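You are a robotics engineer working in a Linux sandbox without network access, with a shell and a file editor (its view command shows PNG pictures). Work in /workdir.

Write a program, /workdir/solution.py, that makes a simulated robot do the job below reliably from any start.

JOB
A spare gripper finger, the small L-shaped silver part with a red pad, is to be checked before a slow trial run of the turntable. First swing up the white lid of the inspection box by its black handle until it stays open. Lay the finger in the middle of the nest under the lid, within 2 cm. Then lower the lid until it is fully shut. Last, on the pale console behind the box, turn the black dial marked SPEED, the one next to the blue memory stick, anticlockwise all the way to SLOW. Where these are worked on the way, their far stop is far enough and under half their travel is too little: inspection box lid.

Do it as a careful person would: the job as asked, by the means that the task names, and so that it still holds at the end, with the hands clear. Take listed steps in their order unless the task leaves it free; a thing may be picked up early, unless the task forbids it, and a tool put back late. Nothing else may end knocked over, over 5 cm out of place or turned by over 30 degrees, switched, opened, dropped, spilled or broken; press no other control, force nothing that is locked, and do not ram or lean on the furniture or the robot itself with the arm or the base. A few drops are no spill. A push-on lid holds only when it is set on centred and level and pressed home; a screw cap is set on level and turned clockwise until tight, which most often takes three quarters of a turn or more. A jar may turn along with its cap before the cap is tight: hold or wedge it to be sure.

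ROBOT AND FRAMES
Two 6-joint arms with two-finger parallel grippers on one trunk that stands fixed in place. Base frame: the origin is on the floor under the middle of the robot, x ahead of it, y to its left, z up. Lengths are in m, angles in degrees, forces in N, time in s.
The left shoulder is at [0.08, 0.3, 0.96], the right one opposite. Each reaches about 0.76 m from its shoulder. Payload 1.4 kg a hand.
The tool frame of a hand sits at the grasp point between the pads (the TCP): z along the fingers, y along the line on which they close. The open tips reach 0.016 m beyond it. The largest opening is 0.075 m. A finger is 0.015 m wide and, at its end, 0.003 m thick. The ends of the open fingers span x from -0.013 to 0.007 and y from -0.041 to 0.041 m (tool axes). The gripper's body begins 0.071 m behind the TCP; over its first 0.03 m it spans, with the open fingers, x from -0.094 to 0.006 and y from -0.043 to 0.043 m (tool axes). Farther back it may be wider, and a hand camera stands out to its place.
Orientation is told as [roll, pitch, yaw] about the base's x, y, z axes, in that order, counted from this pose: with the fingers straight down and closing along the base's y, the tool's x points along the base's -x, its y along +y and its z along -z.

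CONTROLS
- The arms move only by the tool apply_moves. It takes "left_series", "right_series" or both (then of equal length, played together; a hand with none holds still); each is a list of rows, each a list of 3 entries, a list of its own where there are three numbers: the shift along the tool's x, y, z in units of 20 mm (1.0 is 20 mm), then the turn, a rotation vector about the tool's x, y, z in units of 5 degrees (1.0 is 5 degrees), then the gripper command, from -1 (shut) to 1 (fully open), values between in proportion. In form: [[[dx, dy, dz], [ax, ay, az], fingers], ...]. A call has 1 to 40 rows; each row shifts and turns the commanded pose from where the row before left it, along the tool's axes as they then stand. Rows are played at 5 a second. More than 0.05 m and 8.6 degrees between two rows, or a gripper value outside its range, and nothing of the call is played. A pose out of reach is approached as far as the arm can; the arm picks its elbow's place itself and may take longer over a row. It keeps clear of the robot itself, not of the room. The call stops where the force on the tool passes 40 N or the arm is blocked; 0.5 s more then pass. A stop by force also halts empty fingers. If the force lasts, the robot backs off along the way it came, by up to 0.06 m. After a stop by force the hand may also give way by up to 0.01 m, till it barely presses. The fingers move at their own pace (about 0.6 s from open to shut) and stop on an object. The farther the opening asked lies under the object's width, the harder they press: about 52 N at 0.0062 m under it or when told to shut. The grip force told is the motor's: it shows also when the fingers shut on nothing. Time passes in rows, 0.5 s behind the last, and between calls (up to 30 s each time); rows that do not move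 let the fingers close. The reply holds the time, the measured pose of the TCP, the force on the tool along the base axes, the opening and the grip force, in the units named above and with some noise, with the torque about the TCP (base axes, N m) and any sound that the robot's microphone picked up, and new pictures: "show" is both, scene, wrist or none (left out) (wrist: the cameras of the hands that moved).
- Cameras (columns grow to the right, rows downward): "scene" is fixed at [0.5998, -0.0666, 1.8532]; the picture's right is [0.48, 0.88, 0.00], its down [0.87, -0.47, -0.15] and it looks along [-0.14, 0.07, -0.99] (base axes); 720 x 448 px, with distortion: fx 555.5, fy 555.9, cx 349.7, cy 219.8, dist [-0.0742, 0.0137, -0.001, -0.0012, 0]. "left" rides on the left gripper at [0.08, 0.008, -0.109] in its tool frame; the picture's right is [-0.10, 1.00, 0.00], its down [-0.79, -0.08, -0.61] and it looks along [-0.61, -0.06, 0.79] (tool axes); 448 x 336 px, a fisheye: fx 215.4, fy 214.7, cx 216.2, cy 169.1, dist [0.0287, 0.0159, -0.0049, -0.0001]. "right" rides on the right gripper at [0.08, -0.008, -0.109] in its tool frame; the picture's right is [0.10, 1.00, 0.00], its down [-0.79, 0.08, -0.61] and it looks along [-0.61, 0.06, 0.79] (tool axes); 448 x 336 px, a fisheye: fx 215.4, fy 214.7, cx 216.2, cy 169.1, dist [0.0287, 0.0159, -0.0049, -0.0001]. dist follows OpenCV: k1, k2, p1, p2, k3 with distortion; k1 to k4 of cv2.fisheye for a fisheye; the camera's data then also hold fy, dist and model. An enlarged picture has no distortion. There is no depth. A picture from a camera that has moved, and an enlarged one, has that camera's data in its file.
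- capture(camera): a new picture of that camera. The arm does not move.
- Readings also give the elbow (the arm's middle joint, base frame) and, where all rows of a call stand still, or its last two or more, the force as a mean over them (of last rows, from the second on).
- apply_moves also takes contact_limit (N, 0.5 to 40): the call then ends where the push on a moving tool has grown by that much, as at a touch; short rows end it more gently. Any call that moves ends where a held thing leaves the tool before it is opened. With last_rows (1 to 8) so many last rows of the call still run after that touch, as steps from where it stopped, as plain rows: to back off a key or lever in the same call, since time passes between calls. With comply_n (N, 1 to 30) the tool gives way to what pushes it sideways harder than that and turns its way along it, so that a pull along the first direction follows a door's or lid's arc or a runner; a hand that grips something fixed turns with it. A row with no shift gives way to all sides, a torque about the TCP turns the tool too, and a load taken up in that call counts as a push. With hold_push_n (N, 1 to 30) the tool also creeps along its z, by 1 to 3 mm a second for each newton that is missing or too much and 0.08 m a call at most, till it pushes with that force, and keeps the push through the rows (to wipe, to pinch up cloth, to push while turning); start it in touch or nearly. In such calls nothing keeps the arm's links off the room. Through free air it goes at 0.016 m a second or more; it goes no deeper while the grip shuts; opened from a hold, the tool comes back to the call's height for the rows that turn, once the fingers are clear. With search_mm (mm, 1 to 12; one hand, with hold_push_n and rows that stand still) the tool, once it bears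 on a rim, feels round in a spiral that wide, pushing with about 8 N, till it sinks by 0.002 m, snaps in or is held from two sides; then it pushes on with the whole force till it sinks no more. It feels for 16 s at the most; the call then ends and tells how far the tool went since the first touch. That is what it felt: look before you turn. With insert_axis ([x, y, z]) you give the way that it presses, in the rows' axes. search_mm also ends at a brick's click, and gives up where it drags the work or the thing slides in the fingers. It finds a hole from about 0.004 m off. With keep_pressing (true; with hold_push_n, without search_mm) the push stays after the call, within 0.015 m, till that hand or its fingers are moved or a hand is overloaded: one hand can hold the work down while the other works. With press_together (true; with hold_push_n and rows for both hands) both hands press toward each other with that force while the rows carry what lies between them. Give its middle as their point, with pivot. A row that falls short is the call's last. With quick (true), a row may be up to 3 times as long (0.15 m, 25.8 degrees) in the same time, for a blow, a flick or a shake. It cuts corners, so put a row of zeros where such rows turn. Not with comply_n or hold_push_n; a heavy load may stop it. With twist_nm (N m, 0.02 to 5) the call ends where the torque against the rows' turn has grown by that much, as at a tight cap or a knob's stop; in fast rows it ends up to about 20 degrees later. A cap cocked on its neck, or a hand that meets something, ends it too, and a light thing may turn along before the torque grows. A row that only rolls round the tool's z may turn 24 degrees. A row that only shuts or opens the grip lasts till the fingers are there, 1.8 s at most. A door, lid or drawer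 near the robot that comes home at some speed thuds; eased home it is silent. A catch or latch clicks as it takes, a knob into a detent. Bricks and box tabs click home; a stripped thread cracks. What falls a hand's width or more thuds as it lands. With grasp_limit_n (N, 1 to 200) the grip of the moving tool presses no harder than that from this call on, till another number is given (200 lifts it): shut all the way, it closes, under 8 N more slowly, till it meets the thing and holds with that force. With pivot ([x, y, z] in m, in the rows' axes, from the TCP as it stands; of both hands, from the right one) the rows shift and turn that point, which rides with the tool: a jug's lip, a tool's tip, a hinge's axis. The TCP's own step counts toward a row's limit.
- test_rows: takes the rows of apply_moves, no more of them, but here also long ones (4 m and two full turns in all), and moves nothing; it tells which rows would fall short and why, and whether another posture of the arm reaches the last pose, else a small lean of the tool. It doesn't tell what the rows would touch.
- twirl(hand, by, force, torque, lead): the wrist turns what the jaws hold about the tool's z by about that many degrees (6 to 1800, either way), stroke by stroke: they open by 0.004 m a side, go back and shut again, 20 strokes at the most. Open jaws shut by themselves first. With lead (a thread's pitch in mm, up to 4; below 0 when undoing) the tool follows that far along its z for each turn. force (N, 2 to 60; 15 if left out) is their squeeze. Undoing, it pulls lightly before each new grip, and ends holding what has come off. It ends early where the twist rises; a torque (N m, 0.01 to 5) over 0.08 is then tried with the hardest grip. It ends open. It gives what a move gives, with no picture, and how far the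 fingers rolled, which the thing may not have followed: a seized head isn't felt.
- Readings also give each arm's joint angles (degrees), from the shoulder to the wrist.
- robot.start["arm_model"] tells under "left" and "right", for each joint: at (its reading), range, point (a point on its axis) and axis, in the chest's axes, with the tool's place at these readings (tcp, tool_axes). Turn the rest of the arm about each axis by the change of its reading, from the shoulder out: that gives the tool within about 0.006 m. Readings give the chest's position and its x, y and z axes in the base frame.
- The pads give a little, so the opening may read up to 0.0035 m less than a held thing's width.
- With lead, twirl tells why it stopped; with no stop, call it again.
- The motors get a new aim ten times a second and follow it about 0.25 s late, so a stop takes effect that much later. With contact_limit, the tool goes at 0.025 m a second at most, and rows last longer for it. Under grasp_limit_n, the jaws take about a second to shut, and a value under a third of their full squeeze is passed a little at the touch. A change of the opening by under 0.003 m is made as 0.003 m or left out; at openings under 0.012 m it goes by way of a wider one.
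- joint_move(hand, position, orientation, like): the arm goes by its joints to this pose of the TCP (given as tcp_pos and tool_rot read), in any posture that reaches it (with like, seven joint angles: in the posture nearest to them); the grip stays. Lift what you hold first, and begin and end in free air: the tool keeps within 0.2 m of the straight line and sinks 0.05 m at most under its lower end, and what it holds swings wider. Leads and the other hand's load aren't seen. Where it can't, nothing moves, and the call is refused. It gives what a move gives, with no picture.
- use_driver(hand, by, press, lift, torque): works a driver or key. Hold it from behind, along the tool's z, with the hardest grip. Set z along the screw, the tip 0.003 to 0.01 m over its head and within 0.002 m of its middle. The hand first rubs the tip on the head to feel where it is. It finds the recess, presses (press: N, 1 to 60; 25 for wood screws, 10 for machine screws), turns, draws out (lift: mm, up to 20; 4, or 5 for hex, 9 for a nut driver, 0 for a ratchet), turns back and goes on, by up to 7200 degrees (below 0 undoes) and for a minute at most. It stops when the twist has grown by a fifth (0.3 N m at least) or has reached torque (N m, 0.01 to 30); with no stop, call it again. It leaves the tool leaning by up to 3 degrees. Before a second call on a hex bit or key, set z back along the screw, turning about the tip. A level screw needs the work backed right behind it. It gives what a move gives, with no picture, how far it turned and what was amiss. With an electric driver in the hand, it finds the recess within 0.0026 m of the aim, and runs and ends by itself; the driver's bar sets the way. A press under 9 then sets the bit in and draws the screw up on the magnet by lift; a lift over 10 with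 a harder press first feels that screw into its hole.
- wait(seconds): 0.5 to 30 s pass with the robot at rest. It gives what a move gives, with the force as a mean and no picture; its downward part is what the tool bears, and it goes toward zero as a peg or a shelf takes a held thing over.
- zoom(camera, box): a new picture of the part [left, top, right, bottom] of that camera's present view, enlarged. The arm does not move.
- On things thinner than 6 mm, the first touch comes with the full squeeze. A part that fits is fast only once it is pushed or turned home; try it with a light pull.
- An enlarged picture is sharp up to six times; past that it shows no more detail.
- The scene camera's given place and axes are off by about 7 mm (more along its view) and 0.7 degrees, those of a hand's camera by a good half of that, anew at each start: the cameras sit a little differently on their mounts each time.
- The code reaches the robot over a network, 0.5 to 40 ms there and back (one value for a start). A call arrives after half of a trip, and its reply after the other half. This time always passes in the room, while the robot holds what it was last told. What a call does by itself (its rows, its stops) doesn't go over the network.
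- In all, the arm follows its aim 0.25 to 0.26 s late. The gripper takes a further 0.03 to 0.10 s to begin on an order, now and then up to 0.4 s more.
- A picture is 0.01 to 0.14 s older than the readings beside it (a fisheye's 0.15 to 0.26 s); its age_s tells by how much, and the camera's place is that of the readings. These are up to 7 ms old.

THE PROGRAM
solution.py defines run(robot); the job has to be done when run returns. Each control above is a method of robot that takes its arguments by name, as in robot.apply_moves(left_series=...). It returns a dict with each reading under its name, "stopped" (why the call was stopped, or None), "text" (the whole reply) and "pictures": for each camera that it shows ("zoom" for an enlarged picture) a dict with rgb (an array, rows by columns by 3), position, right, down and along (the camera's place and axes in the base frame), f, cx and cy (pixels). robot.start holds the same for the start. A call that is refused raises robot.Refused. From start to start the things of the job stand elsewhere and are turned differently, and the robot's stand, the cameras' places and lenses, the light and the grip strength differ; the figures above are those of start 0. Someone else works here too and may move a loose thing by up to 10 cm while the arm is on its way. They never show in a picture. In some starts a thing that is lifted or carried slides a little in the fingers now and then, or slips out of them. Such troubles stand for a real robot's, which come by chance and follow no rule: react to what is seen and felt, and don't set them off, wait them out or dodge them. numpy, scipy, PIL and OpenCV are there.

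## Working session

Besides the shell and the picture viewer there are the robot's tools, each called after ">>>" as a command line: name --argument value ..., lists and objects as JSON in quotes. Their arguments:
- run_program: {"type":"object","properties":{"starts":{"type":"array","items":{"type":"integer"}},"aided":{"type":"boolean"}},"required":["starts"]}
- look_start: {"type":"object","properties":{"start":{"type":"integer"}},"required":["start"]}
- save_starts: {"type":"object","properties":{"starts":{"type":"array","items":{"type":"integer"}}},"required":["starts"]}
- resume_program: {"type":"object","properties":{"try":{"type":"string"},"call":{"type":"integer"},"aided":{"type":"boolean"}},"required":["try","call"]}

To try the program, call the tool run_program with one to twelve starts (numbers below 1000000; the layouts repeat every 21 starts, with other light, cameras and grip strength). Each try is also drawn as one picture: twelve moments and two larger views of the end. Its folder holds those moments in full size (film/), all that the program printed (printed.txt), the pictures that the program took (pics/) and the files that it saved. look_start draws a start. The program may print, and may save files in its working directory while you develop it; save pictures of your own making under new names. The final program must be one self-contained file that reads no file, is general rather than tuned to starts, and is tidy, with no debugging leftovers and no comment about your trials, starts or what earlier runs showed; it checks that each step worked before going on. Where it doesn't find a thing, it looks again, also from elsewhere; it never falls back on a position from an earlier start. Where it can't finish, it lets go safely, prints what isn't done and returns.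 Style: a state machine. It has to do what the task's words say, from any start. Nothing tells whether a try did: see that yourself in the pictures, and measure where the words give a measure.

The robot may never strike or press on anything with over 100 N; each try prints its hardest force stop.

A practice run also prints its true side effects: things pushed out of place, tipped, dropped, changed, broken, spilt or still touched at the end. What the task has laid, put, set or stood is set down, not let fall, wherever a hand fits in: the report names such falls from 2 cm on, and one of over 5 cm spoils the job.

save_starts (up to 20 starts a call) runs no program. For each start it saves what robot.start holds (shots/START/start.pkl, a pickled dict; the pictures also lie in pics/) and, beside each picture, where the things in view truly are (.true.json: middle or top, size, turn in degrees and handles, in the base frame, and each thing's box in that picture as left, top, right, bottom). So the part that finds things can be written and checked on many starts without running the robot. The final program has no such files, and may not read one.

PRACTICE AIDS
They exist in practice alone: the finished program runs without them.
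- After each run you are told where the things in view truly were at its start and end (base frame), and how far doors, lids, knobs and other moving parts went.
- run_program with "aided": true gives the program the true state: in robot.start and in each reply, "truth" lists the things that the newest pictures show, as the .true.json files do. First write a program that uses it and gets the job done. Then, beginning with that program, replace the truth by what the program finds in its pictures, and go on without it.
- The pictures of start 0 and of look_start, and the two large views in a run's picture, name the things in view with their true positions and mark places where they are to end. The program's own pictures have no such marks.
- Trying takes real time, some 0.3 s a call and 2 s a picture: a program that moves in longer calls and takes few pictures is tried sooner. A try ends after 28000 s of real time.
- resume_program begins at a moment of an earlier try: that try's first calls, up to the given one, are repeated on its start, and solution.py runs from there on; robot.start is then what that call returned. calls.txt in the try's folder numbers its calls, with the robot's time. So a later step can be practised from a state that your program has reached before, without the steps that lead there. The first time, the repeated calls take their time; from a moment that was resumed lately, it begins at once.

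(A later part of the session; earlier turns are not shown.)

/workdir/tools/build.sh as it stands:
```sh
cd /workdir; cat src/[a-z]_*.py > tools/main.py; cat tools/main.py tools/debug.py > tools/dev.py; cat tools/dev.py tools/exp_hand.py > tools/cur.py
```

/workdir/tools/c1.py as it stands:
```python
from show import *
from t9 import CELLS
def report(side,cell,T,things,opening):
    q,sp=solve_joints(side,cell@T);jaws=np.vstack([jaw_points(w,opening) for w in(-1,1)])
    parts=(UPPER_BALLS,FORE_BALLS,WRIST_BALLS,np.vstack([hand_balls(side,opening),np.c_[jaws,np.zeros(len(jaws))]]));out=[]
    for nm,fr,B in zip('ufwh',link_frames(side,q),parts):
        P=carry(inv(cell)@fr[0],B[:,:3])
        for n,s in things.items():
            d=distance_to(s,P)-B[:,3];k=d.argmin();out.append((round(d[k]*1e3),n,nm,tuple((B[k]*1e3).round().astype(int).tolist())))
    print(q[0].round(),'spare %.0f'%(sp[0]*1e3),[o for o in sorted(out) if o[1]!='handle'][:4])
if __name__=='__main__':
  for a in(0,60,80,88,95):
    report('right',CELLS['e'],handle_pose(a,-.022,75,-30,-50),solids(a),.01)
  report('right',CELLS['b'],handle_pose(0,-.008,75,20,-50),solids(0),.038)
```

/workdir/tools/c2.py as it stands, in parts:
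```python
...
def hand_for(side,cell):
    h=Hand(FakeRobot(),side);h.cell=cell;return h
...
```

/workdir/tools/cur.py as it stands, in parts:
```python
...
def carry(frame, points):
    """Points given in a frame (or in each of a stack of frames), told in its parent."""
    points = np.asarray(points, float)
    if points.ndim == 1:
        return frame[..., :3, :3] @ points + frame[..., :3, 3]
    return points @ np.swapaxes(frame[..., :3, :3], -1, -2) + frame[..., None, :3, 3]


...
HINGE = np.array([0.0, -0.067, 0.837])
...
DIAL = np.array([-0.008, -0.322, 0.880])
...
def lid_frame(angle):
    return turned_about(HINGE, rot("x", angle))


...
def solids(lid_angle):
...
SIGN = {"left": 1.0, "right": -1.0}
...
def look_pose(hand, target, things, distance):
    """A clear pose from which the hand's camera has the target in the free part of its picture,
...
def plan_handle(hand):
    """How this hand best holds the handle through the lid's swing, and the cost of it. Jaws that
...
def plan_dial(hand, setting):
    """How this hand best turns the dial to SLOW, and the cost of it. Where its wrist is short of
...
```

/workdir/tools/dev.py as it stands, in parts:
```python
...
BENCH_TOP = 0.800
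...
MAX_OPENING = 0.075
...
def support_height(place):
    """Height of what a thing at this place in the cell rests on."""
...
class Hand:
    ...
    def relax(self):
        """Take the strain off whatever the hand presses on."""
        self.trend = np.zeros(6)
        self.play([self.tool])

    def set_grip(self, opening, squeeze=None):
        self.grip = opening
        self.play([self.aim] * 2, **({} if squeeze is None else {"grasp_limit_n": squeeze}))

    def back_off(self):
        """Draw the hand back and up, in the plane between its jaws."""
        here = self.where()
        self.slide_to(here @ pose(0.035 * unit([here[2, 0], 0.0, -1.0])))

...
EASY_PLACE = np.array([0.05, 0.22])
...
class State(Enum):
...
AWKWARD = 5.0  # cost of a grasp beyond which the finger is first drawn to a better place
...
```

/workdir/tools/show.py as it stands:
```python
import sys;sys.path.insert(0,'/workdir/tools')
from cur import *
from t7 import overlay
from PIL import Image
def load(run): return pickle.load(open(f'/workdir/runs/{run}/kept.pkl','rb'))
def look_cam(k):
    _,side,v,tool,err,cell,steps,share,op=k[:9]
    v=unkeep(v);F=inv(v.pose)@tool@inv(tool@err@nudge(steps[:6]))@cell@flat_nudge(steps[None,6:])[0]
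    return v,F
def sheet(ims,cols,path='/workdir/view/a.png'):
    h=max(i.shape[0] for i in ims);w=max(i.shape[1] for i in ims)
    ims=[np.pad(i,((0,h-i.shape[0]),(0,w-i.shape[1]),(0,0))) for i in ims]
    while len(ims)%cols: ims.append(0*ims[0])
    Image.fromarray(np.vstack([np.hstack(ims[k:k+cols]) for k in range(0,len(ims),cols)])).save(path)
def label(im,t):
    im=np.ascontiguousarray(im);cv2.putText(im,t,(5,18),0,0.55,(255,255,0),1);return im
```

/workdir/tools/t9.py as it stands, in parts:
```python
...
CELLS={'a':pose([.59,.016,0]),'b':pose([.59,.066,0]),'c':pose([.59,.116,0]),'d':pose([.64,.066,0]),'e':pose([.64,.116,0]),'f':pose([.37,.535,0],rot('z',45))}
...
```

```bash
cd /workdir; cat src/h_job.py; cat tools/debug.py; ls tools; cat tools/c2.py tools/lp.py
```

```text
# ---------------------------------------------------------------- the job


class State(Enum):
    SURVEY = "find the inspection box and the console"
    OPEN_LID = "swing the lid open"
    FIND_FINGER = "find the spare finger"
    DRAW_FINGER = "draw the finger within reach"
    TAKE_FINGER = "pick up the finger"
    LAY_FINGER = "lay the finger in the nest"
    SHUT_LID = "shut the lid"
    TURN_DIAL = "turn the SPEED dial to SLOW"
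    CLEAR = "take the hands clear"
    DONE = "done"


SEARCH_PLACES = np.array([(x, y, BENCH_TOP) for x in np.arange(-0.12, 0.30, 0.02) for y in np.arange(-0.04, 0.38, 0.02)])
AWKWARD = 5.0  # cost of a grasp beyond which the finger is first drawn to a better place


class Job:
    """Each state has a method of its name, which checks its own work and returns the next state."""

    def __init__(self, robot):
        self.robot = robot
        self.hands = [Hand(robot, side) for side in SIGN]
        self.scene, self.scene_camera = View(robot.start["pictures"]["scene"]), None
        self.lid, self.finger, self.draws_left = 0.0, None, 4
        self.carrier, self.transfer, self.below = None, None, 0.0

    def things(self):
        things = solids(self.lid)
        if self.finger is not None:
            things["finger"] = block(-0.028, 0.028, -0.015, 0.015, -FINGER_HALF, FINGER_HALF, self.finger)
        return things

    def outline(self, eye):
        return whole_outline(eye, self.lid)

    def fixed_outline(self, eye):
        return cell_outline(eye, self.lid)

    def park(self, but=None):
        for hand in self.hands:
            if hand is not but:
                hand.park(self.things())

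    def best_hand(self, planner):
        """The hand that does a step best. The other one is taken out of its way."""
        hand = min(self.hands, key=lambda hand: planner(hand)[1])
        self.park(but=hand)
        return hand

    def plan(self, hand, planner):
        plan, _ = planner(hand)
        note('  plan', hand.side, _, desc_plan(plan))  # DEBUG
        if plan is None:
            raise Trouble("it is out of reach")
        return plan

    def inspect(self, hand, target, distance, finder, places=3):
        """Bring the hand's camera over the target and measure the hand there, from one place after
        another, until the finder makes something of the view. Returns that, or None."""
        hand.grip = MAX_OPENING
        for _ in range(places):
            hand.travel(look_pose(hand, target, self.things(), distance), self.things())
            view = hand.view()
            found = finder(view) if hand.measure(view, self.fixed_outline, thorough=True) else None
            if found is not None:
                return found
            hand.shunned.append(hand.joints)
        return None

    def calibrate(self, hand):
        """Measure a hand at the box, where there is most to see, before it works elsewhere."""
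        if not hand.measured and self.inspect(hand, HINGE, 0.24, lambda view: view) is None:
            raise Trouble(f"the {hand.side} camera does not make out the box")

    # -------- the cell

    def cell_in_scene(self):
        guess = guess_cell(self.scene)
        cell, camera, share = (None, None, 0.0) if guess is None else fit_scene(self.scene, guess, self.lid)
        note('  scene share %.2f' % share)  # DEBUG
        if share > FAIR_SHARE:
            self.scene_camera = camera
            for hand in self.hands:
                hand.learn_cell(cell, 0.009)
        return share > FAIR_SHARE

    def cell_from_hand(self, hand, heading):
        hand.fold(LOOKOUT + [heading, 0, 0, 0, 0, 0])
        view = hand.view()
        guess = guess_cell(view)
        if guess is not None:
            hand.learn_cell(guess, 0.03)
            if hand.measure(view, self.outline, thorough=True):
                next(other for other in self.hands if other is not hand).learn_cell(hand.cell, 0.02)
        hand.fold(PARKED)
        return hand.measured

    def survey(self):
        if self.cell_in_scene():
            return State.OPEN_LID
        for hand in self.hands:
            hand.fold(PARKED)
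        self.scene = View(self.robot.capture(camera="scene")["pictures"]["scene"])
        if self.cell_in_scene() or any(self.cell_from_hand(hand, heading) for heading in (20, -30) for hand in self.hands):
            return State.OPEN_LID
        raise Trouble("they are nowhere in view")

    # -------- the lid

    def measure_lid(self, hand):
        target = carry(lid_frame(self.lid), [0.0, 0.0, 0.855])
        angle = self.inspect(hand, target, 0.22, lambda view: fit_lid(view, hand.camera(view), self.lid))
        if angle is None:
            raise Trouble("the lid is not in view")
        self.lid = angle

    def swing_lid(self, hand, goal):
        """Take the handle and lead the lid to one end of its travel, ever more slowly."""
        hold = self.plan(hand, plan_handle)
        hand.grip = HANDLE_OPENING
        hand.travel(handle_pose(self.lid, *hold, 0.05), self.things())
        hand.look(self.outline)
        hand.approach(handle_pose(self.lid, *hold))
        log(hand, 'at handle')  # DEBUG
        hand.set_grip(0.0, 18)
        log(hand, 'handle')  # DEBUG
        if not 0.006 < hand.opening < 0.018:
            raise Trouble("the jaws missed the handle")
        way = np.sign(goal - LID_TRAVEL / 2)
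        angles = goal - way * np.r_[np.arange(92, 19, -4), np.arange(17, 8, -2), np.arange(8, 4, -0.5), np.arange(4, -3.1, -0.25)]
        try:
            hand.follow(handle_pose(angles[way * (angles - self.lid) > 0, None], *hold), free=False)
            log(hand, 'swung %.1f' % lid_angle_at(hand.where()[:3, 3]))  # DEBUG
            lag = min(way * (goal - lid_angle_at(hand.where()[:3, 3])), 8.0)
            if lag > 1.0:
                hand.follow(handle_pose(goal + way * np.arange(3.5, 4.5 + lag, 0.5)[:, None], *hold), free=False)
                log(hand, 'pushed %.1f' % lid_angle_at(hand.where()[:3, 3]))  # DEBUG
        finally:
            self.lid = float(np.clip(lid_angle_at(hand.where()[:3, 3]), 0, LID_TRAVEL))
        hand.relax()
        hand.set_grip(HANDLE_OPENING)
        hand.slide_to(handle_pose(self.lid, *hold, 0.055))

    def set_lid(self, goal, within):
        hand = self.best_hand(plan_handle)
        self.measure_lid(hand)
        if abs(self.lid - goal) > within:
            self.swing_lid(hand, goal)
            self.measure_lid(hand)
        if abs(self.lid - goal) > within:
            raise Trouble(f"the lid stays at {self.lid:.0f} degrees")

    def open_lid(self):
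        self.set_lid(LID_TRAVEL, 9.0)
        return State.FIND_FINGER

    def shut_lid(self):
        self.set_lid(0.0, 1.5)
        return State.TURN_DIAL

    # -------- the finger

    def search(self, view, camera, zoom, near):
        """Go through enlarged parts of a view, from a likely place outward, for the finger's pose."""
        places = SEARCH_PLACES[np.argsort(np.linalg.norm(SEARCH_PLACES - near, axis=1))]
        places = places[view.sees(view.pixels(carry(inv(camera), places)))]
        while len(places):
            tile = zoom(places[0], 0.21)
            finger, share = search_finger(tile, camera, pad_places(tile, camera))
            keep('tile', tile, camera, finger, share)  # DEBUG
            note('   tile', places[0].round(2), 'share %.2f' % share, None if finger is None else desc_finger(finger))  # DEBUG
            if share > FAIR_SHARE:
                return finger
            places = places[1:][~tile.sees(tile.pixels(carry(inv(camera), places[1:])), 50)]
        return None

    def search_scene(self, near):
        return self.search(self.scene, self.scene_camera, lambda place, size: zoom_on(
            self.robot, "scene", self.scene, self.scene_camera, place, size), near)

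    def search_with_hand(self, hand, near):
        self.calibrate(hand)
        return self.inspect(hand, near, 0.22, lambda view: self.search(
            view, hand.camera(view), lambda place, size: hand.zoom(view, place, size), near), 1)

    def find_finger(self):
        near = np.r_[EASY_PLACE, BENCH_TOP] if self.finger is None else self.finger[:3, 3]
        self.park()
        self.finger = None if self.scene_camera is None else self.search_scene(near)
        for target in (near, (0.0, 0.06, BENCH_TOP), (-0.04, 0.26, BENCH_TOP), (0.16, 0.24, BENCH_TOP)):
            if self.finger is None:
                self.finger = self.search_with_hand(self.hands[0], np.array(target))
        if self.finger is None:
            raise Trouble("it is nowhere in view")
        return State.SHUT_LID if np.linalg.norm(self.finger[:2, 3] - NEST[:2]) < 0.014 else State.TAKE_FINGER

    def hover(self, hand, goal):
        """Go to a pose over the finger and look closely at it. Returns the shift and the turn
        about the vertical that bring what was planned to where it is now seen."""
        hand.travel(goal, self.things())
        view = hand.look(self.outline)
        tile = hand.zoom(view, self.finger[:3, 3], 0.11)
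        finger, share = fit_finger(tile, hand.camera(view), self.finger)
        keep('close', tile, hand.camera(view), finger, share)  # DEBUG
        note('   close share %.2f' % share, desc_finger(finger))  # DEBUG
        if share < FAIR_SHARE:
            raise Trouble("the finger is no longer where it was")
        turn = step_of(finger @ inv(self.finger)) * [0, 0, 0, 0, 0, 1]
        change, self.finger = pose(finger[:3, 3]) @ nudge(turn) @ pose(-self.finger[:3, 3]), finger
        return change

    def draw_finger(self):
        hand = self.best_hand(lambda hand: plan_draw(hand, self.finger))
        self.draws_left -= 1
        start, end = self.plan(hand, lambda hand: plan_draw(hand, self.finger))
        hand.grip = 0.0
        shift = pose((self.hover(hand, DRAW_HOVER @ start) @ start - start)[:3, 3] * [1, 1, 0])
        hand.settle(shift @ DRAW_HOVER @ start)
        start, end = pose((0, 0, -0.004)) @ shift @ np.array([start, end])
        hand.slide_to(start, 0.004, free=False)
        log(hand, 'down')  # DEBUG
        hand.follow(line_between(start, end, 0.004), free=False)
        log(hand, 'drawn')  # DEBUG
        self.finger = end @ inv(start) @ self.finger
        hand.slide_to(DRAW_HOVER @ hand.where())
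        return State.FIND_FINGER

    def take_finger(self):
        hand = self.best_hand(lambda hand: plan_transfer(hand, self.finger))
        self.calibrate(hand)
        transfer, cost = plan_transfer(hand, self.finger)
        note('  plan', hand.side, cost, desc_plan(transfer))  # DEBUG
        if cost > AWKWARD and self.draws_left and support_height(self.finger[:3, 3]) == BENCH_TOP:
            return State.DRAW_FINGER
        if transfer is None:
            raise Trouble("it is out of reach")
        hand.grip = transfer.opening
        transfer.take = self.hover(hand, HOVER @ transfer.take) @ transfer.take
        hand.approach(transfer.take)
        log(hand, 'at finger')  # DEBUG
        hand.set_grip(0.0, 30)
        log(hand, 'gripped')  # DEBUG
        if abs(hand.opening - transfer.width) > 0.005:
            raise Trouble("the jaws missed the finger")
        self.carrier, self.transfer = hand, transfer
        self.below = hand.where()[2, 3] - underside(self.finger)
        return State.LAY_FINGER

    def lay_finger(self):
        hand, transfer = self.carrier, self.transfer
        in_hand = inv(hand.where()) @ self.finger
        lay = transfer.lay @ inv(transfer.take) @ hand.where()
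        path = carry_path(hand.where(), lay, self.below)
        try:
            hand.slide_to(path[0])
            log(hand, 'lifted')  # DEBUG
            hand.follow(path[1:])
            log(hand, 'carried')  # DEBUG
        finally:
            self.finger = hand.where() @ in_hand
        if abs(hand.opening - transfer.width) > 0.007:
            raise Trouble("the finger slipped out of the jaws")
        hand.look(self.outline)
        hand.settle(path[-1])
        hand.slide_to(pose((0, 0, -0.003)) @ lay, 0.004, free=False)
        log(hand, 'down')  # DEBUG
        self.carrier, self.finger = None, lay @ in_hand
        hand.set_grip(min(hand.opening + 0.012, MAX_OPENING))
        hand.slide_to(HOVER @ hand.where())
        return State.FIND_FINGER

    # -------- the dial

    def measure_dial(self, hand):
        setting = self.inspect(hand, DIAL, 0.2, lambda view: fit_dial(hand.zoom(view, DIAL, 0.08), hand.camera(view)))
        if setting is None:
            raise Trouble("the dial is not in view")
        return setting

    def twist_dial(self, hand, setting):
        start, *hold = self.plan(hand, lambda hand: plan_dial(hand, setting))
        hand.grip = DIAL_OPENING
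        hand.travel(dial_pose(start, *hold, DIAL_HOVER), self.things())
        hand.look(self.outline)
        hand.approach(dial_pose(start, *hold))
        log(hand, 'at dial')  # DEBUG
        hand.set_grip(0.0, 15)
        log(hand, 'gripped')  # DEBUG
        if not 0.004 < hand.opening < 0.02:
            raise Trouble("the jaws missed the dial")
        hand.follow(dial_pose(np.linspace(start, -6, 20)[1:, None], *hold), free=False)
        log(hand, 'turned')  # DEBUG
        hand.relax()
        hand.set_grip(DIAL_OPENING)
        hand.slide_to(dial_pose(0, *hold, DIAL_HOVER))

    def turn_dial(self):
        hand = self.best_hand(lambda hand: plan_dial(hand, 50))
        setting = self.measure_dial(hand)
        if setting > 3:
            self.twist_dial(hand, setting)
            setting = self.measure_dial(hand)
        if setting > 3:
            raise Trouble(f"the dial stays {setting:.0f} degrees short of SLOW")
        return State.CLEAR

    # -------- the end

    def clear(self):
        self.park()
        return State.DONE

    def let_go(self):
        """Set down what is carried, open the jaws and draw the hands back."""
        for hand in self.hands:
            if hand.cell is None or hand.is_parked():
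                continue
            if hand is self.carrier and hand.opening > 0.006:
                down = hand.where()
                down[2, 3] = max(map(support_height, carry(self.finger, FINGER_RIM))) + self.below
                with suppress(Trouble):
                    hand.slide_to(down, 0.004, free=False)
            with suppress(Trouble):
                hand.relax()
                if hand.grip == 0:
                    hand.set_grip(min(hand.opening + 0.018, MAX_OPENING))
                hand.back_off()
        self.carrier = None


RETRY = {State.DRAW_FINGER: State.FIND_FINGER, State.TAKE_FINGER: State.FIND_FINGER, State.LAY_FINGER: State.FIND_FINGER}
TASKS = (State.OPEN_LID, State.LAY_FINGER, State.SHUT_LID, State.TURN_DIAL, State.CLEAR)
MOST_FAILURES, MOST_STEPS = 5, 60


def run(robot):
    job, state, failures = Job(robot), State.SURVEY, Counter()
    for _ in range(MOST_STEPS):
        note(state.name, job.hands[0].reply['clock'], job.hands[1].reply['clock'])  # DEBUG
        try:
            state = getattr(job, state.name.lower())()
        except (Trouble, robot.Refused) as trouble:
            print(f"Could not {state.value}: {trouble}.")
            note('TROUBLE', trouble)  # DEBUG
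            job.let_go()
            failures[state] += 1
            if failures[state] == MOST_FAILURES:
                break
            state = RETRY.get(state, state)
        if state is State.DONE:
            return
    job.let_go()
    with suppress(Trouble):
        job.park()
    steps = list(State)
    print("Not done:", "; ".join(task.value for task in TASKS if steps.index(task) >= steps.index(state)))

import pickle, copy
KEPT=[];LINES=[];np.set_printoptions(suppress=True,linewidth=200)
def note(*a): LINES.append(' '.join(str(x) for x in a))
def keep(*a):
    b=[]
    for x in a:
        if isinstance(x,View):
            x=dict(x.__dict__,_slopes={},_masks={},half=1)
        b.append(x)
    KEPT.append(b)
def unkeep(d):
    v=View.__new__(View);v.__dict__.update(d);v._slopes={};v._masks={};v.centre=v.centre-0.5*("half" not in d);return v
def dump():
    pickle.dump(KEPT,open('kept.pkl','wb'));open('log.txt','w').write('\n'.join(LINES)+'\n')
def desc(T):
    R=T[:3,:3];return 'hd %.0f pitch %.0f'%(np.degrees(np.arctan2(-R[0,1],R[1,1])),np.degrees(np.arcsin(-R[2,0])))
def desc_finger(F): return '%s yaw %.0f up %.0f'%((F[:3,3]*1000).round(1),np.degrees(np.arctan2(F[1,0],F[0,0])),F[2,2])
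def desc_plan(p):
    if p is None or isinstance(p,np.ndarray): return p
    if isinstance(p,tuple): return [(T[:3,3].round(3),T[:3,2].round(2)) for T in p]
    return (p.width,p.opening,desc(p.take),desc(p.lay))
def log(h,tag):
    W=h.where();r=h.reply
    note('  ',tag,'t',r.get('clock'),'at',(W[:3,3]*1000).round(1),desc(W),'aim-tool',((h.aim-h.tool)[:3,3]*1000).round(0),'F',r[h.side+'_ft_force'],'T',r[h.side+'_wrist_torque'],'open',h.opening,'gf',r[h.side+'_grasp_force'],[l for l in r['text'].split('\n') if 'sound' in l or 'heard' in l])
def odd(h,r,aims,last):
    d=step_of(inv(h.aim)@h.tool);far=last and (np.linalg.norm(d[:3])>0.025 or np.linalg.norm(d[3:])>0.12)
    extra=[l for l in r['text'].split('\n') if not l.startswith(('clock','left_','right_','chest','heard')) and 'joints allow' not in l]
    if 'thud' in r['text']: note('THUD',r['clock'])
    if far or any(l not in SEEN for l in extra):
        SEEN.update(extra);note('ODD' if far else 'TEXT',h.side,r['clock'],extra,(d[:3]*1000).round(),np.degrees(d[3:]).round(),h.reading.round())
    if far: note(solve_joints(h.side,np.array(aims))[0].round()[::6])
SEEN=set()
_run=run
def run(robot):
    try: _run(robot)
    except Exception:
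        import traceback;note(traceback.format_exc());raise
    finally: dump()
ba.pkl
ba.py
ba0.py
ba2.py
ba3.py
bb.pkl
bb.py
bb2.py
bb3.py
build.sh
c1.py
c2.py
cams.pkl
core0.py
cur.py
debug.py
dev.py
e1.py
e2.py
e3.py
e4.py
err.pkl
exp_hand.py
f1.py
f2.py
f3.py
f4.py
j1.py
j2.py
j3.py
k1.pkl
k1.py
k2.py
k3.py
l1.py
l2.py
lib.py
looks.py
lp.py
main.py
map.py
map2.py
poses.txt
r1.py
r2.py
show.py
summ.py
t1.py
t10.py
t11.py
t12.py
t13.py
t14.py
t15.py
t16.py
t17.py
t18.py
t2.py
t3.py
t4.py
t5.py
t6.py
t7.py
t8.py
t9.py
from c1 import *
import time
class FakeRobot:
    start=pickle.load(open('/workdir/shots/4/start.pkl','rb'))
def hand_for(side,cell):
    h=Hand(FakeRobot(),side);h.cell=cell;return h
def plan(hand):
    holds = grid((-0.02,-0.01,0.0,0.01), range(15, 86, 5), range(-30, 41, 10), range(-95, -24, 10))
    along, pitch, lean_shut, lean_open = holds
    steps = [(0, 0.05), (0, 0), (30, 0), (60, 0), (LID_TRAVEL, 0), (LID_TRAVEL, 0.05)]
    paths = np.stack([handle_pose(angle, *holds, back) for angle, back in steps], axis=1)
    over=(0.04+along)/np.tan(np.radians(pitch))-0.010
    askew=np.maximum(np.abs(lean_shut),np.abs(lean_open+95))
    costs = (pitch/70)**2+(askew/60)**2+np.clip(1-over/0.012,0,1.5)*(askew/15)**2+(along/0.03)**2
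    stages = [(solids(angle), HANDLE_OPENING if angle in (0, LID_TRAVEL) else 0.01, ("handle",)) for angle, _ in steps]
    index, cost = hand.choose(paths, costs[:, 0], stages, 0.014)
    return (None if index is None else holds[:, index, 0]), cost
if __name__=='__main__':
  for n,cell in CELLS.items():
    for side in SIGN:
        t=time.time();hold,cost=plan(hand_for(side,cell));print(n,side,hold,round(cost,2),round(time.time()-t,1))
        if cost<4:
            for a in(0,95): report(side,cell,handle_pose(a,*hold),solids(a),.038)
from c2 import *
ims=[]
for n,side in (('a','right'),('b','left'),('e','left'),('e','right'),('f','left'),('f','right')):
    h=hand_for(side,CELLS[n])
    for lid,target,dist in ((0,carry(lid_frame(0),[0,0,.855]),.24),(95,carry(lid_frame(95),[0,0,.855])*[1,.6,1],.24),(95,NEST+[0.03,0.13,-0.01],.22),(0,DIAL,.2)):
        im=np.zeros((336,448,3),np.uint8);im[h.field.blind>0]=70
        t=time.time()
        try:
            g=look_pose(h,target,solids(lid),dist);F=inv(g@h.camera_in_tool);o=whole_outline(inv(F)[:3,3],lid)
            px=h.field.pixels(carry(F,o[:,:3]))
            for u in px[h.field.sees(px)]: cv2.circle(im,tuple(np.rint(u).astype(int).tolist()),1,(255,255,255),-1)
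            cv2.circle(im,tuple(np.rint(h.field.pixels(carry(F,target))).astype(int).tolist()),4,(255,0,0),-1)
            label(im,'%s %s %s %.1fs'%(n,side,(inv(F)[:3,3]*1000).round(),time.time()-t))
        except Trouble: pass
        ims.append(im)
sheet(ims,4)
```

```bash
cd /workdir/tools; export OMP_NUM_THREADS=1 OPENBLAS_NUM_THREADS=1; cat c1.py | head -30; cat map.py; cat > chk.py <<'E'
from c2 import *
for n,cell in CELLS.items():
    for side in SIGN:
        h=hand_for(side,cell)
        t=time.time();hold,cost=plan_handle(h);d,c2=plan_dial(h,50)
        L=[]
        for lid,target,dist in ((0,carry(lid_frame(0),[0,0,.855]),.22),(95,carry(lid_frame(95),[0,0,.855]),.22),(95,HINGE,.24),(0,DIAL,.2)):
            try: look_pose(h,target,solids(lid),dist);L.append('ok')
            except Trouble: L.append('--')
        print(n,side,'handle',hold,round(cost,2),'dial',d,round(c2,2),L,round(time.time()-t,1))
E
timeout 500 python chk.py
```

```text
from show import *
from t9 import CELLS
def report(side,cell,T,things,opening):
    q,sp=solve_joints(side,cell@T);jaws=np.vstack([jaw_points(w,opening) for w in(-1,1)])
    parts=(UPPER_BALLS,FORE_BALLS,WRIST_BALLS,np.vstack([hand_balls(side,opening),np.c_[jaws,np.zeros(len(jaws))]]));out=[]
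    for nm,fr,B in zip('ufwh',link_frames(side,q),parts):
        P=carry(inv(cell)@fr[0],B[:,:3])
        for n,s in things.items():
            d=distance_to(s,P)-B[:,3];k=d.argmin();out.append((round(d[k]*1e3),n,nm,tuple((B[k]*1e3).round().astype(int).tolist())))
    print(q[0].round(),'spare %.0f'%(sp[0]*1e3),[o for o in sorted(out) if o[1]!='handle'][:4])
if __name__=='__main__':
  for a in(0,60,80,88,95):
    report('right',CELLS['e'],handle_pose(a,-.022,75,-30,-50),solids(a),.01)
  report('right',CELLS['b'],handle_pose(0,-.008,75,20,-50),solids(0),.038)
from c2 import *
for n in sys.argv[1]:
    h=hand_for('left',CELLS[n]);print(n,'x:',np.arange(-0.10,0.27,0.03).round(2))
    for y in (0.05,0.09,0.12,0.134,0.14,0.15,0.18,0.24,0.30,0.35):
        row=[]
        for x in np.arange(-0.10,0.27,0.03):
            f=pose((x,y,0.808));S=solids(95)
            P=carry(f,np.c_[FINGER_CORNERS,np.zeros(7)])
            if min(distance_to(S[k],P).min() for k in('base','screws','plates','left post'))<0: row.append('   . ');continue
            p,c=plan_transfer(h,f);row.append('  -- ' if p is None else '%4.1f%s'%(min(c,99),{30:' ',12:'l',55:'L'}[round(p.width*1e3)]))
        print('%.3f'%y,''.join(row),flush=True)
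a left handle None inf dial None inf ['ok', 'ok', 'ok', 'ok'] 2.2
a right handle [  0.01  65.     0.   -75.  ] 1.59 dial [50. 20. 25. 10.  0.] 0.62 ['ok', 'ok', 'ok', 'ok'] 3.7
b left handle [  0.  85.  20. -75.] 9.53 dial None inf ['ok', 'ok', 'ok', 'ok'] 2.6
b right handle [  0.01  65.   -10.   -75.  ] 1.59 dial [45. 25. 30. 15.  0.] 1.06 ['ok', 'ok', 'ok', 'ok'] 3.4
c left handle [ -0.01  85.     0.   -95.  ] 2.31 dial None inf ['ok', 'ok', 'ok', 'ok'] 2.5
c right handle [  0.01  65.   -30.   -65.  ] 2.36 dial [45. 25. 35. 15.  0.] 2.28 ['ok', 'ok', 'ok', 'ok'] 3.8
d left handle [ -0.02  85.    20.   -45.  ] 26.11 dial None inf ['ok', 'ok', 'ok', 'ok'] 2.1
d right handle [  0.01  65.   -30.   -75.  ] 2.41 dial [35. 35. 35. 20.  5.] 4.82 ['ok', 'ok', 'ok', 'ok'] 5.1
e left handle [ -0.02  85.     0.   -95.  ] 2.39 dial None inf ['ok', 'ok', 'ok', 'ok'] 2.3
e right handle [ -0.02  85.   -10.   -95.  ] 4.44 dial [35. 30. 40. 25.  5.] 7.53 ['ok', 'ok', 'ok', 'ok'] 5.6
f left handle [  0.01  70.    10.   -75.  ] 2.94 dial [50. 25. 25.  5.  0.] 0.31 ['ok', 'ok', 'ok', 'ok'] 5.0
f right handle None inf dial None inf ['--', '--', '--', 'ok'] 1.4
```

```bash
cd /workdir/tools; export OMP_NUM_THREADS=1 OPENBLAS_NUM_THREADS=1; sed -i "s/{30:' ',12:'l',55:'L'}/{30:' ',12:'l',55:'L',16:'z'}/" map.py; (timeout 560 python map.py ace > /tmp/m1.txt &  timeout 560 python map.py bdf > /tmp/m2.txt; wait); cat /tmp/m1.txt /tmp/m2.txt
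```

```text
a x: [-0.1  -0.07 -0.04 -0.01  0.02  0.05  0.08  0.11  0.14  0.17  0.2   0.23  0.26]
0.050    .    .    .    .    .    .    .    .    .    .    .    .    . 
0.090    .    .    .    .    .    .    .    .    .    .    .    .    . 
0.120  2.3  3.7    .    .    .    .    .    .   --   --   --   --   -- 
0.134  2.3  3.7  5.1L 5.5L 5.6l 5.6l 5.6l 5.8l 4.4   --   --   --   -- 
0.140  2.3  3.7  4.3l 4.3l 4.3l 4.3l 4.4l 5.1l 3.9   --   --   --   -- 
0.150  2.3  3.2  3.5l 3.5l 3.5l 3.5l 3.6l 4.7l 3.7   --   --   --   -- 
0.180  2.3  2.3  2.3  2.3  2.3  2.3  2.3  2.3  3.1   --   --   --   -- 
0.240  2.3  2.3  2.3  2.3  2.3  2.3  2.3  2.3  2.7  5.8   --   --   -- 
0.300  5.4L 6.3L 4.0  2.9  2.3  2.3  2.3  2.3  2.7  5.2   --   --   -- 
0.350    .    .   --  6.1L 7.9L  --   --   --   --   --   --   --   -- 
c x: [-0.1  -0.07 -0.04 -0.01  0.02  0.05  0.08  0.11  0.14  0.17  0.2   0.23  0.26]
0.050    .    .    .    .    .    .    .    .    .    .    .    .    . 
0.090    .    .    .    .    .    .    .    .    .    .    .    .    . 
0.120  1.7  3.5    .    .    .    .    .    .  6.9l  --   --   --   -- 
0.134  1.7  3.5  5.1l 5.1l 5.1l 5.1l 5.3l 4.6l 3.5  7.9   --   --   -- 
0.140  1.7  3.5  3.8l 3.8l 3.8l 3.8l 4.1l 4.5l 2.7  6.4   --   --   -- 
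0.150  1.7  2.9  3.1l 3.1l 3.1l 3.1l 3.5l 4.1l 2.7  5.5   --   --   -- 
0.180  1.7  1.7  1.7  1.7  1.7  1.7  1.7  2.0  2.3  5.2   --   --   -- 
0.240  1.7  1.7  1.7  1.7  1.7  1.7  1.7  2.0  2.3  6.2   --   --   -- 
0.300  5.4L 5.4L 3.6  1.7  1.7  1.7  1.7  2.3  2.7   --   --   --   -- 
0.350    .    .   --  6.1L 7.9L 8.2  5.8  4.6  5.3   --   --   --   -- 
e x: [-0.1  -0.07 -0.04 -0.01  0.02  0.05  0.08  0.11  0.14  0.17  0.2   0.23  0.26]
0.050    .    .    .    .    .    .    .    .    .    .    .    .    . 
0.090    .    .    .    .    .    .    .    .    .    .    .    .    . 
0.120  3.3  4.0    .    .    .    .    .    .   --   --   --   --   -- 
0.134  3.3  4.0  6.3l 6.3l 6.3l 6.3l 6.9l  --   --   --   --   --   -- 
0.140  3.3  4.0  5.1l 5.1l 5.1l 5.1l 5.7l11.7   --   --   --   --   -- 
0.150  3.3  3.3  4.2l 4.2l 4.2l 4.2l 4.8l 6.2   --   --   --   --   -- 
0.180  3.3  3.3  3.3  3.3  3.3  3.3  3.3  4.0   --   --   --   --   -- 
0.240  3.3  3.3  3.3  3.3  3.3  3.3  3.3  4.4   --   --   --   --   -- 
0.300  5.4L 6.3L 4.6  3.6  3.3  3.3  3.3  6.4   --   --   --   --   -- 
0.350    .    .   --  8.6L  --  8.8  6.6   --   --   --   --   --   -- 
b x: [-0.1  -0.07 -0.04 -0.01  0.02  0.05  0.08  0.11  0.14  0.17  0.2   0.23  0.26]
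0.050    .    .    .    .    .    .    .    .    .    .    .    .    . 
0.090    .    .    .    .    .    .    .    .    .    .    .    .    . 
0.120  2.0  3.7    .    .    .    .    .    .  8.7l  --   --   --   -- 
0.134  2.0  3.7  5.3l 5.3l 5.3l 5.3l 5.3l 4.9l 4.0   --   --   --   -- 
0.140  2.0  3.7  4.0l 4.0l 4.0l 4.0l 4.1l 4.5l 3.0   --   --   --   -- 
0.150  2.0  3.1  3.2l 3.2l 3.2l 3.2l 3.5l 4.2l 3.0   --   --   --   -- 
0.180  2.0  2.0  2.0  2.0  2.0  2.0  2.0  2.0  2.6  6.2   --   --   -- 
0.240  2.0  2.0  2.0  2.0  2.0  2.0  2.0  2.0  2.6  5.2   --   --   -- 
0.300  5.4L 5.4L 3.7  2.6  2.0  2.0  2.0  2.0  2.6  7.3   --   --   -- 
0.350    .    .   --  6.1L 7.9L11.4L 9.0  6.6  5.5   --   --   --   -- 
d x: [-0.1  -0.07 -0.04 -0.01  0.02  0.05  0.08  0.11  0.14  0.17  0.2   0.23  0.26]
0.050    .    .    .    .    .    .    .    .    .    .    .    .    . 
0.090    .    .    .    .    .    .    .    .    .    .    .    .    . 
0.120  3.4  4.5    .    .    .    .    .    .   --   --   --   --   -- 
0.134  3.4  4.5  6.6l 6.6l 6.6l 6.6l 7.4l  --   --   --   --   --   -- 
0.140  3.4  4.5  5.4l 5.4l 5.4l 5.4l 6.2l12.3   --   --   --   --   -- 
0.150  3.4  3.4  4.6  4.7l 4.7l 4.7l 5.0l 6.8   --   --   --   --   -- 
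0.180  3.4  3.4  3.4  3.4  3.4  3.4  3.4  4.4   --   --   --   --   -- 
0.240  3.4  3.4  3.4  3.4  3.4  3.4  3.4  4.0   --   --   --   --   -- 
0.300  5.7L 6.3L 4.9  3.9  3.4  3.4  3.4  4.6   --   --   --   --   -- 
0.350    .    .   --  8.7L  --   --   -- 10.3   --   --   --   --   -- 
f x: [-0.1  -0.07 -0.04 -0.01  0.02  0.05  0.08  0.11  0.14  0.17  0.2   0.23  0.26]
0.050    .    .    .    .    .    .    .    .    .    .    .    .    . 
0.090    .    .    .    .    .    .    .    .    .    .    .    .    . 
0.120  0.7  3.2    .    .    .    .    .    .  3.5l 4.5l 5.1l 6.2l 8.0l
0.134  0.7  3.2  4.1L 4.1L 4.1L 4.1L 4.7L 3.0l 1.7  2.0  3.3l 3.9l 4.8l
0.140  0.7  3.2  3.7l 3.7l 3.7l 3.7l 3.7l 3.0l 0.7  1.0  2.2  3.2  4.5 
0.150  0.7  2.4  3.0l 3.0l 3.0l 3.0l 3.0l 3.0l 0.7  0.7  0.9  1.5  2.7 
0.180  0.7  0.7  0.7  0.7  0.7  0.7  0.7  0.7  0.7  0.7  0.9  1.5  1.9 
```

```bash
cd /workdir; python - <<'E'
p='src/h_job.py';s=open(p).read()
s=s.replace("""        if cost > AWKWARD and self.draws_left and support_height(self.finger[:3, 3]) == BENCH_TOP:
            return State.DRAW_FINGER
""","""        place = self.finger[:3, 3]
        can_draw = self.draws_left and support_height(place) == BENCH_TOP and np.linalg.norm(place[:2] - EASY_PLACE) > 0.03
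        if cost > AWKWARD and can_draw:
            return State.DRAW_FINGER
""")
s=s.replace("""            with suppress(Trouble):
                hand.relax()
                if hand.grip == 0:
                    hand.set_grip(min(hand.opening + 0.018, MAX_OPENING))
                hand.back_off()
""","""            with suppress(Trouble):
                hand.relax()
            with suppress(Trouble):
                if hand.grip == 0:
                    hand.set_grip(min(hand.opening + 0.018, MAX_OPENING))
                hand.back_off()
""")
open(p,'w').write(s)
E
sh tools/build.sh; cp tools/dev.py solution.py; python -c "import ast;ast.parse(open('solution.py').read())"
```

```text
(no output)
```

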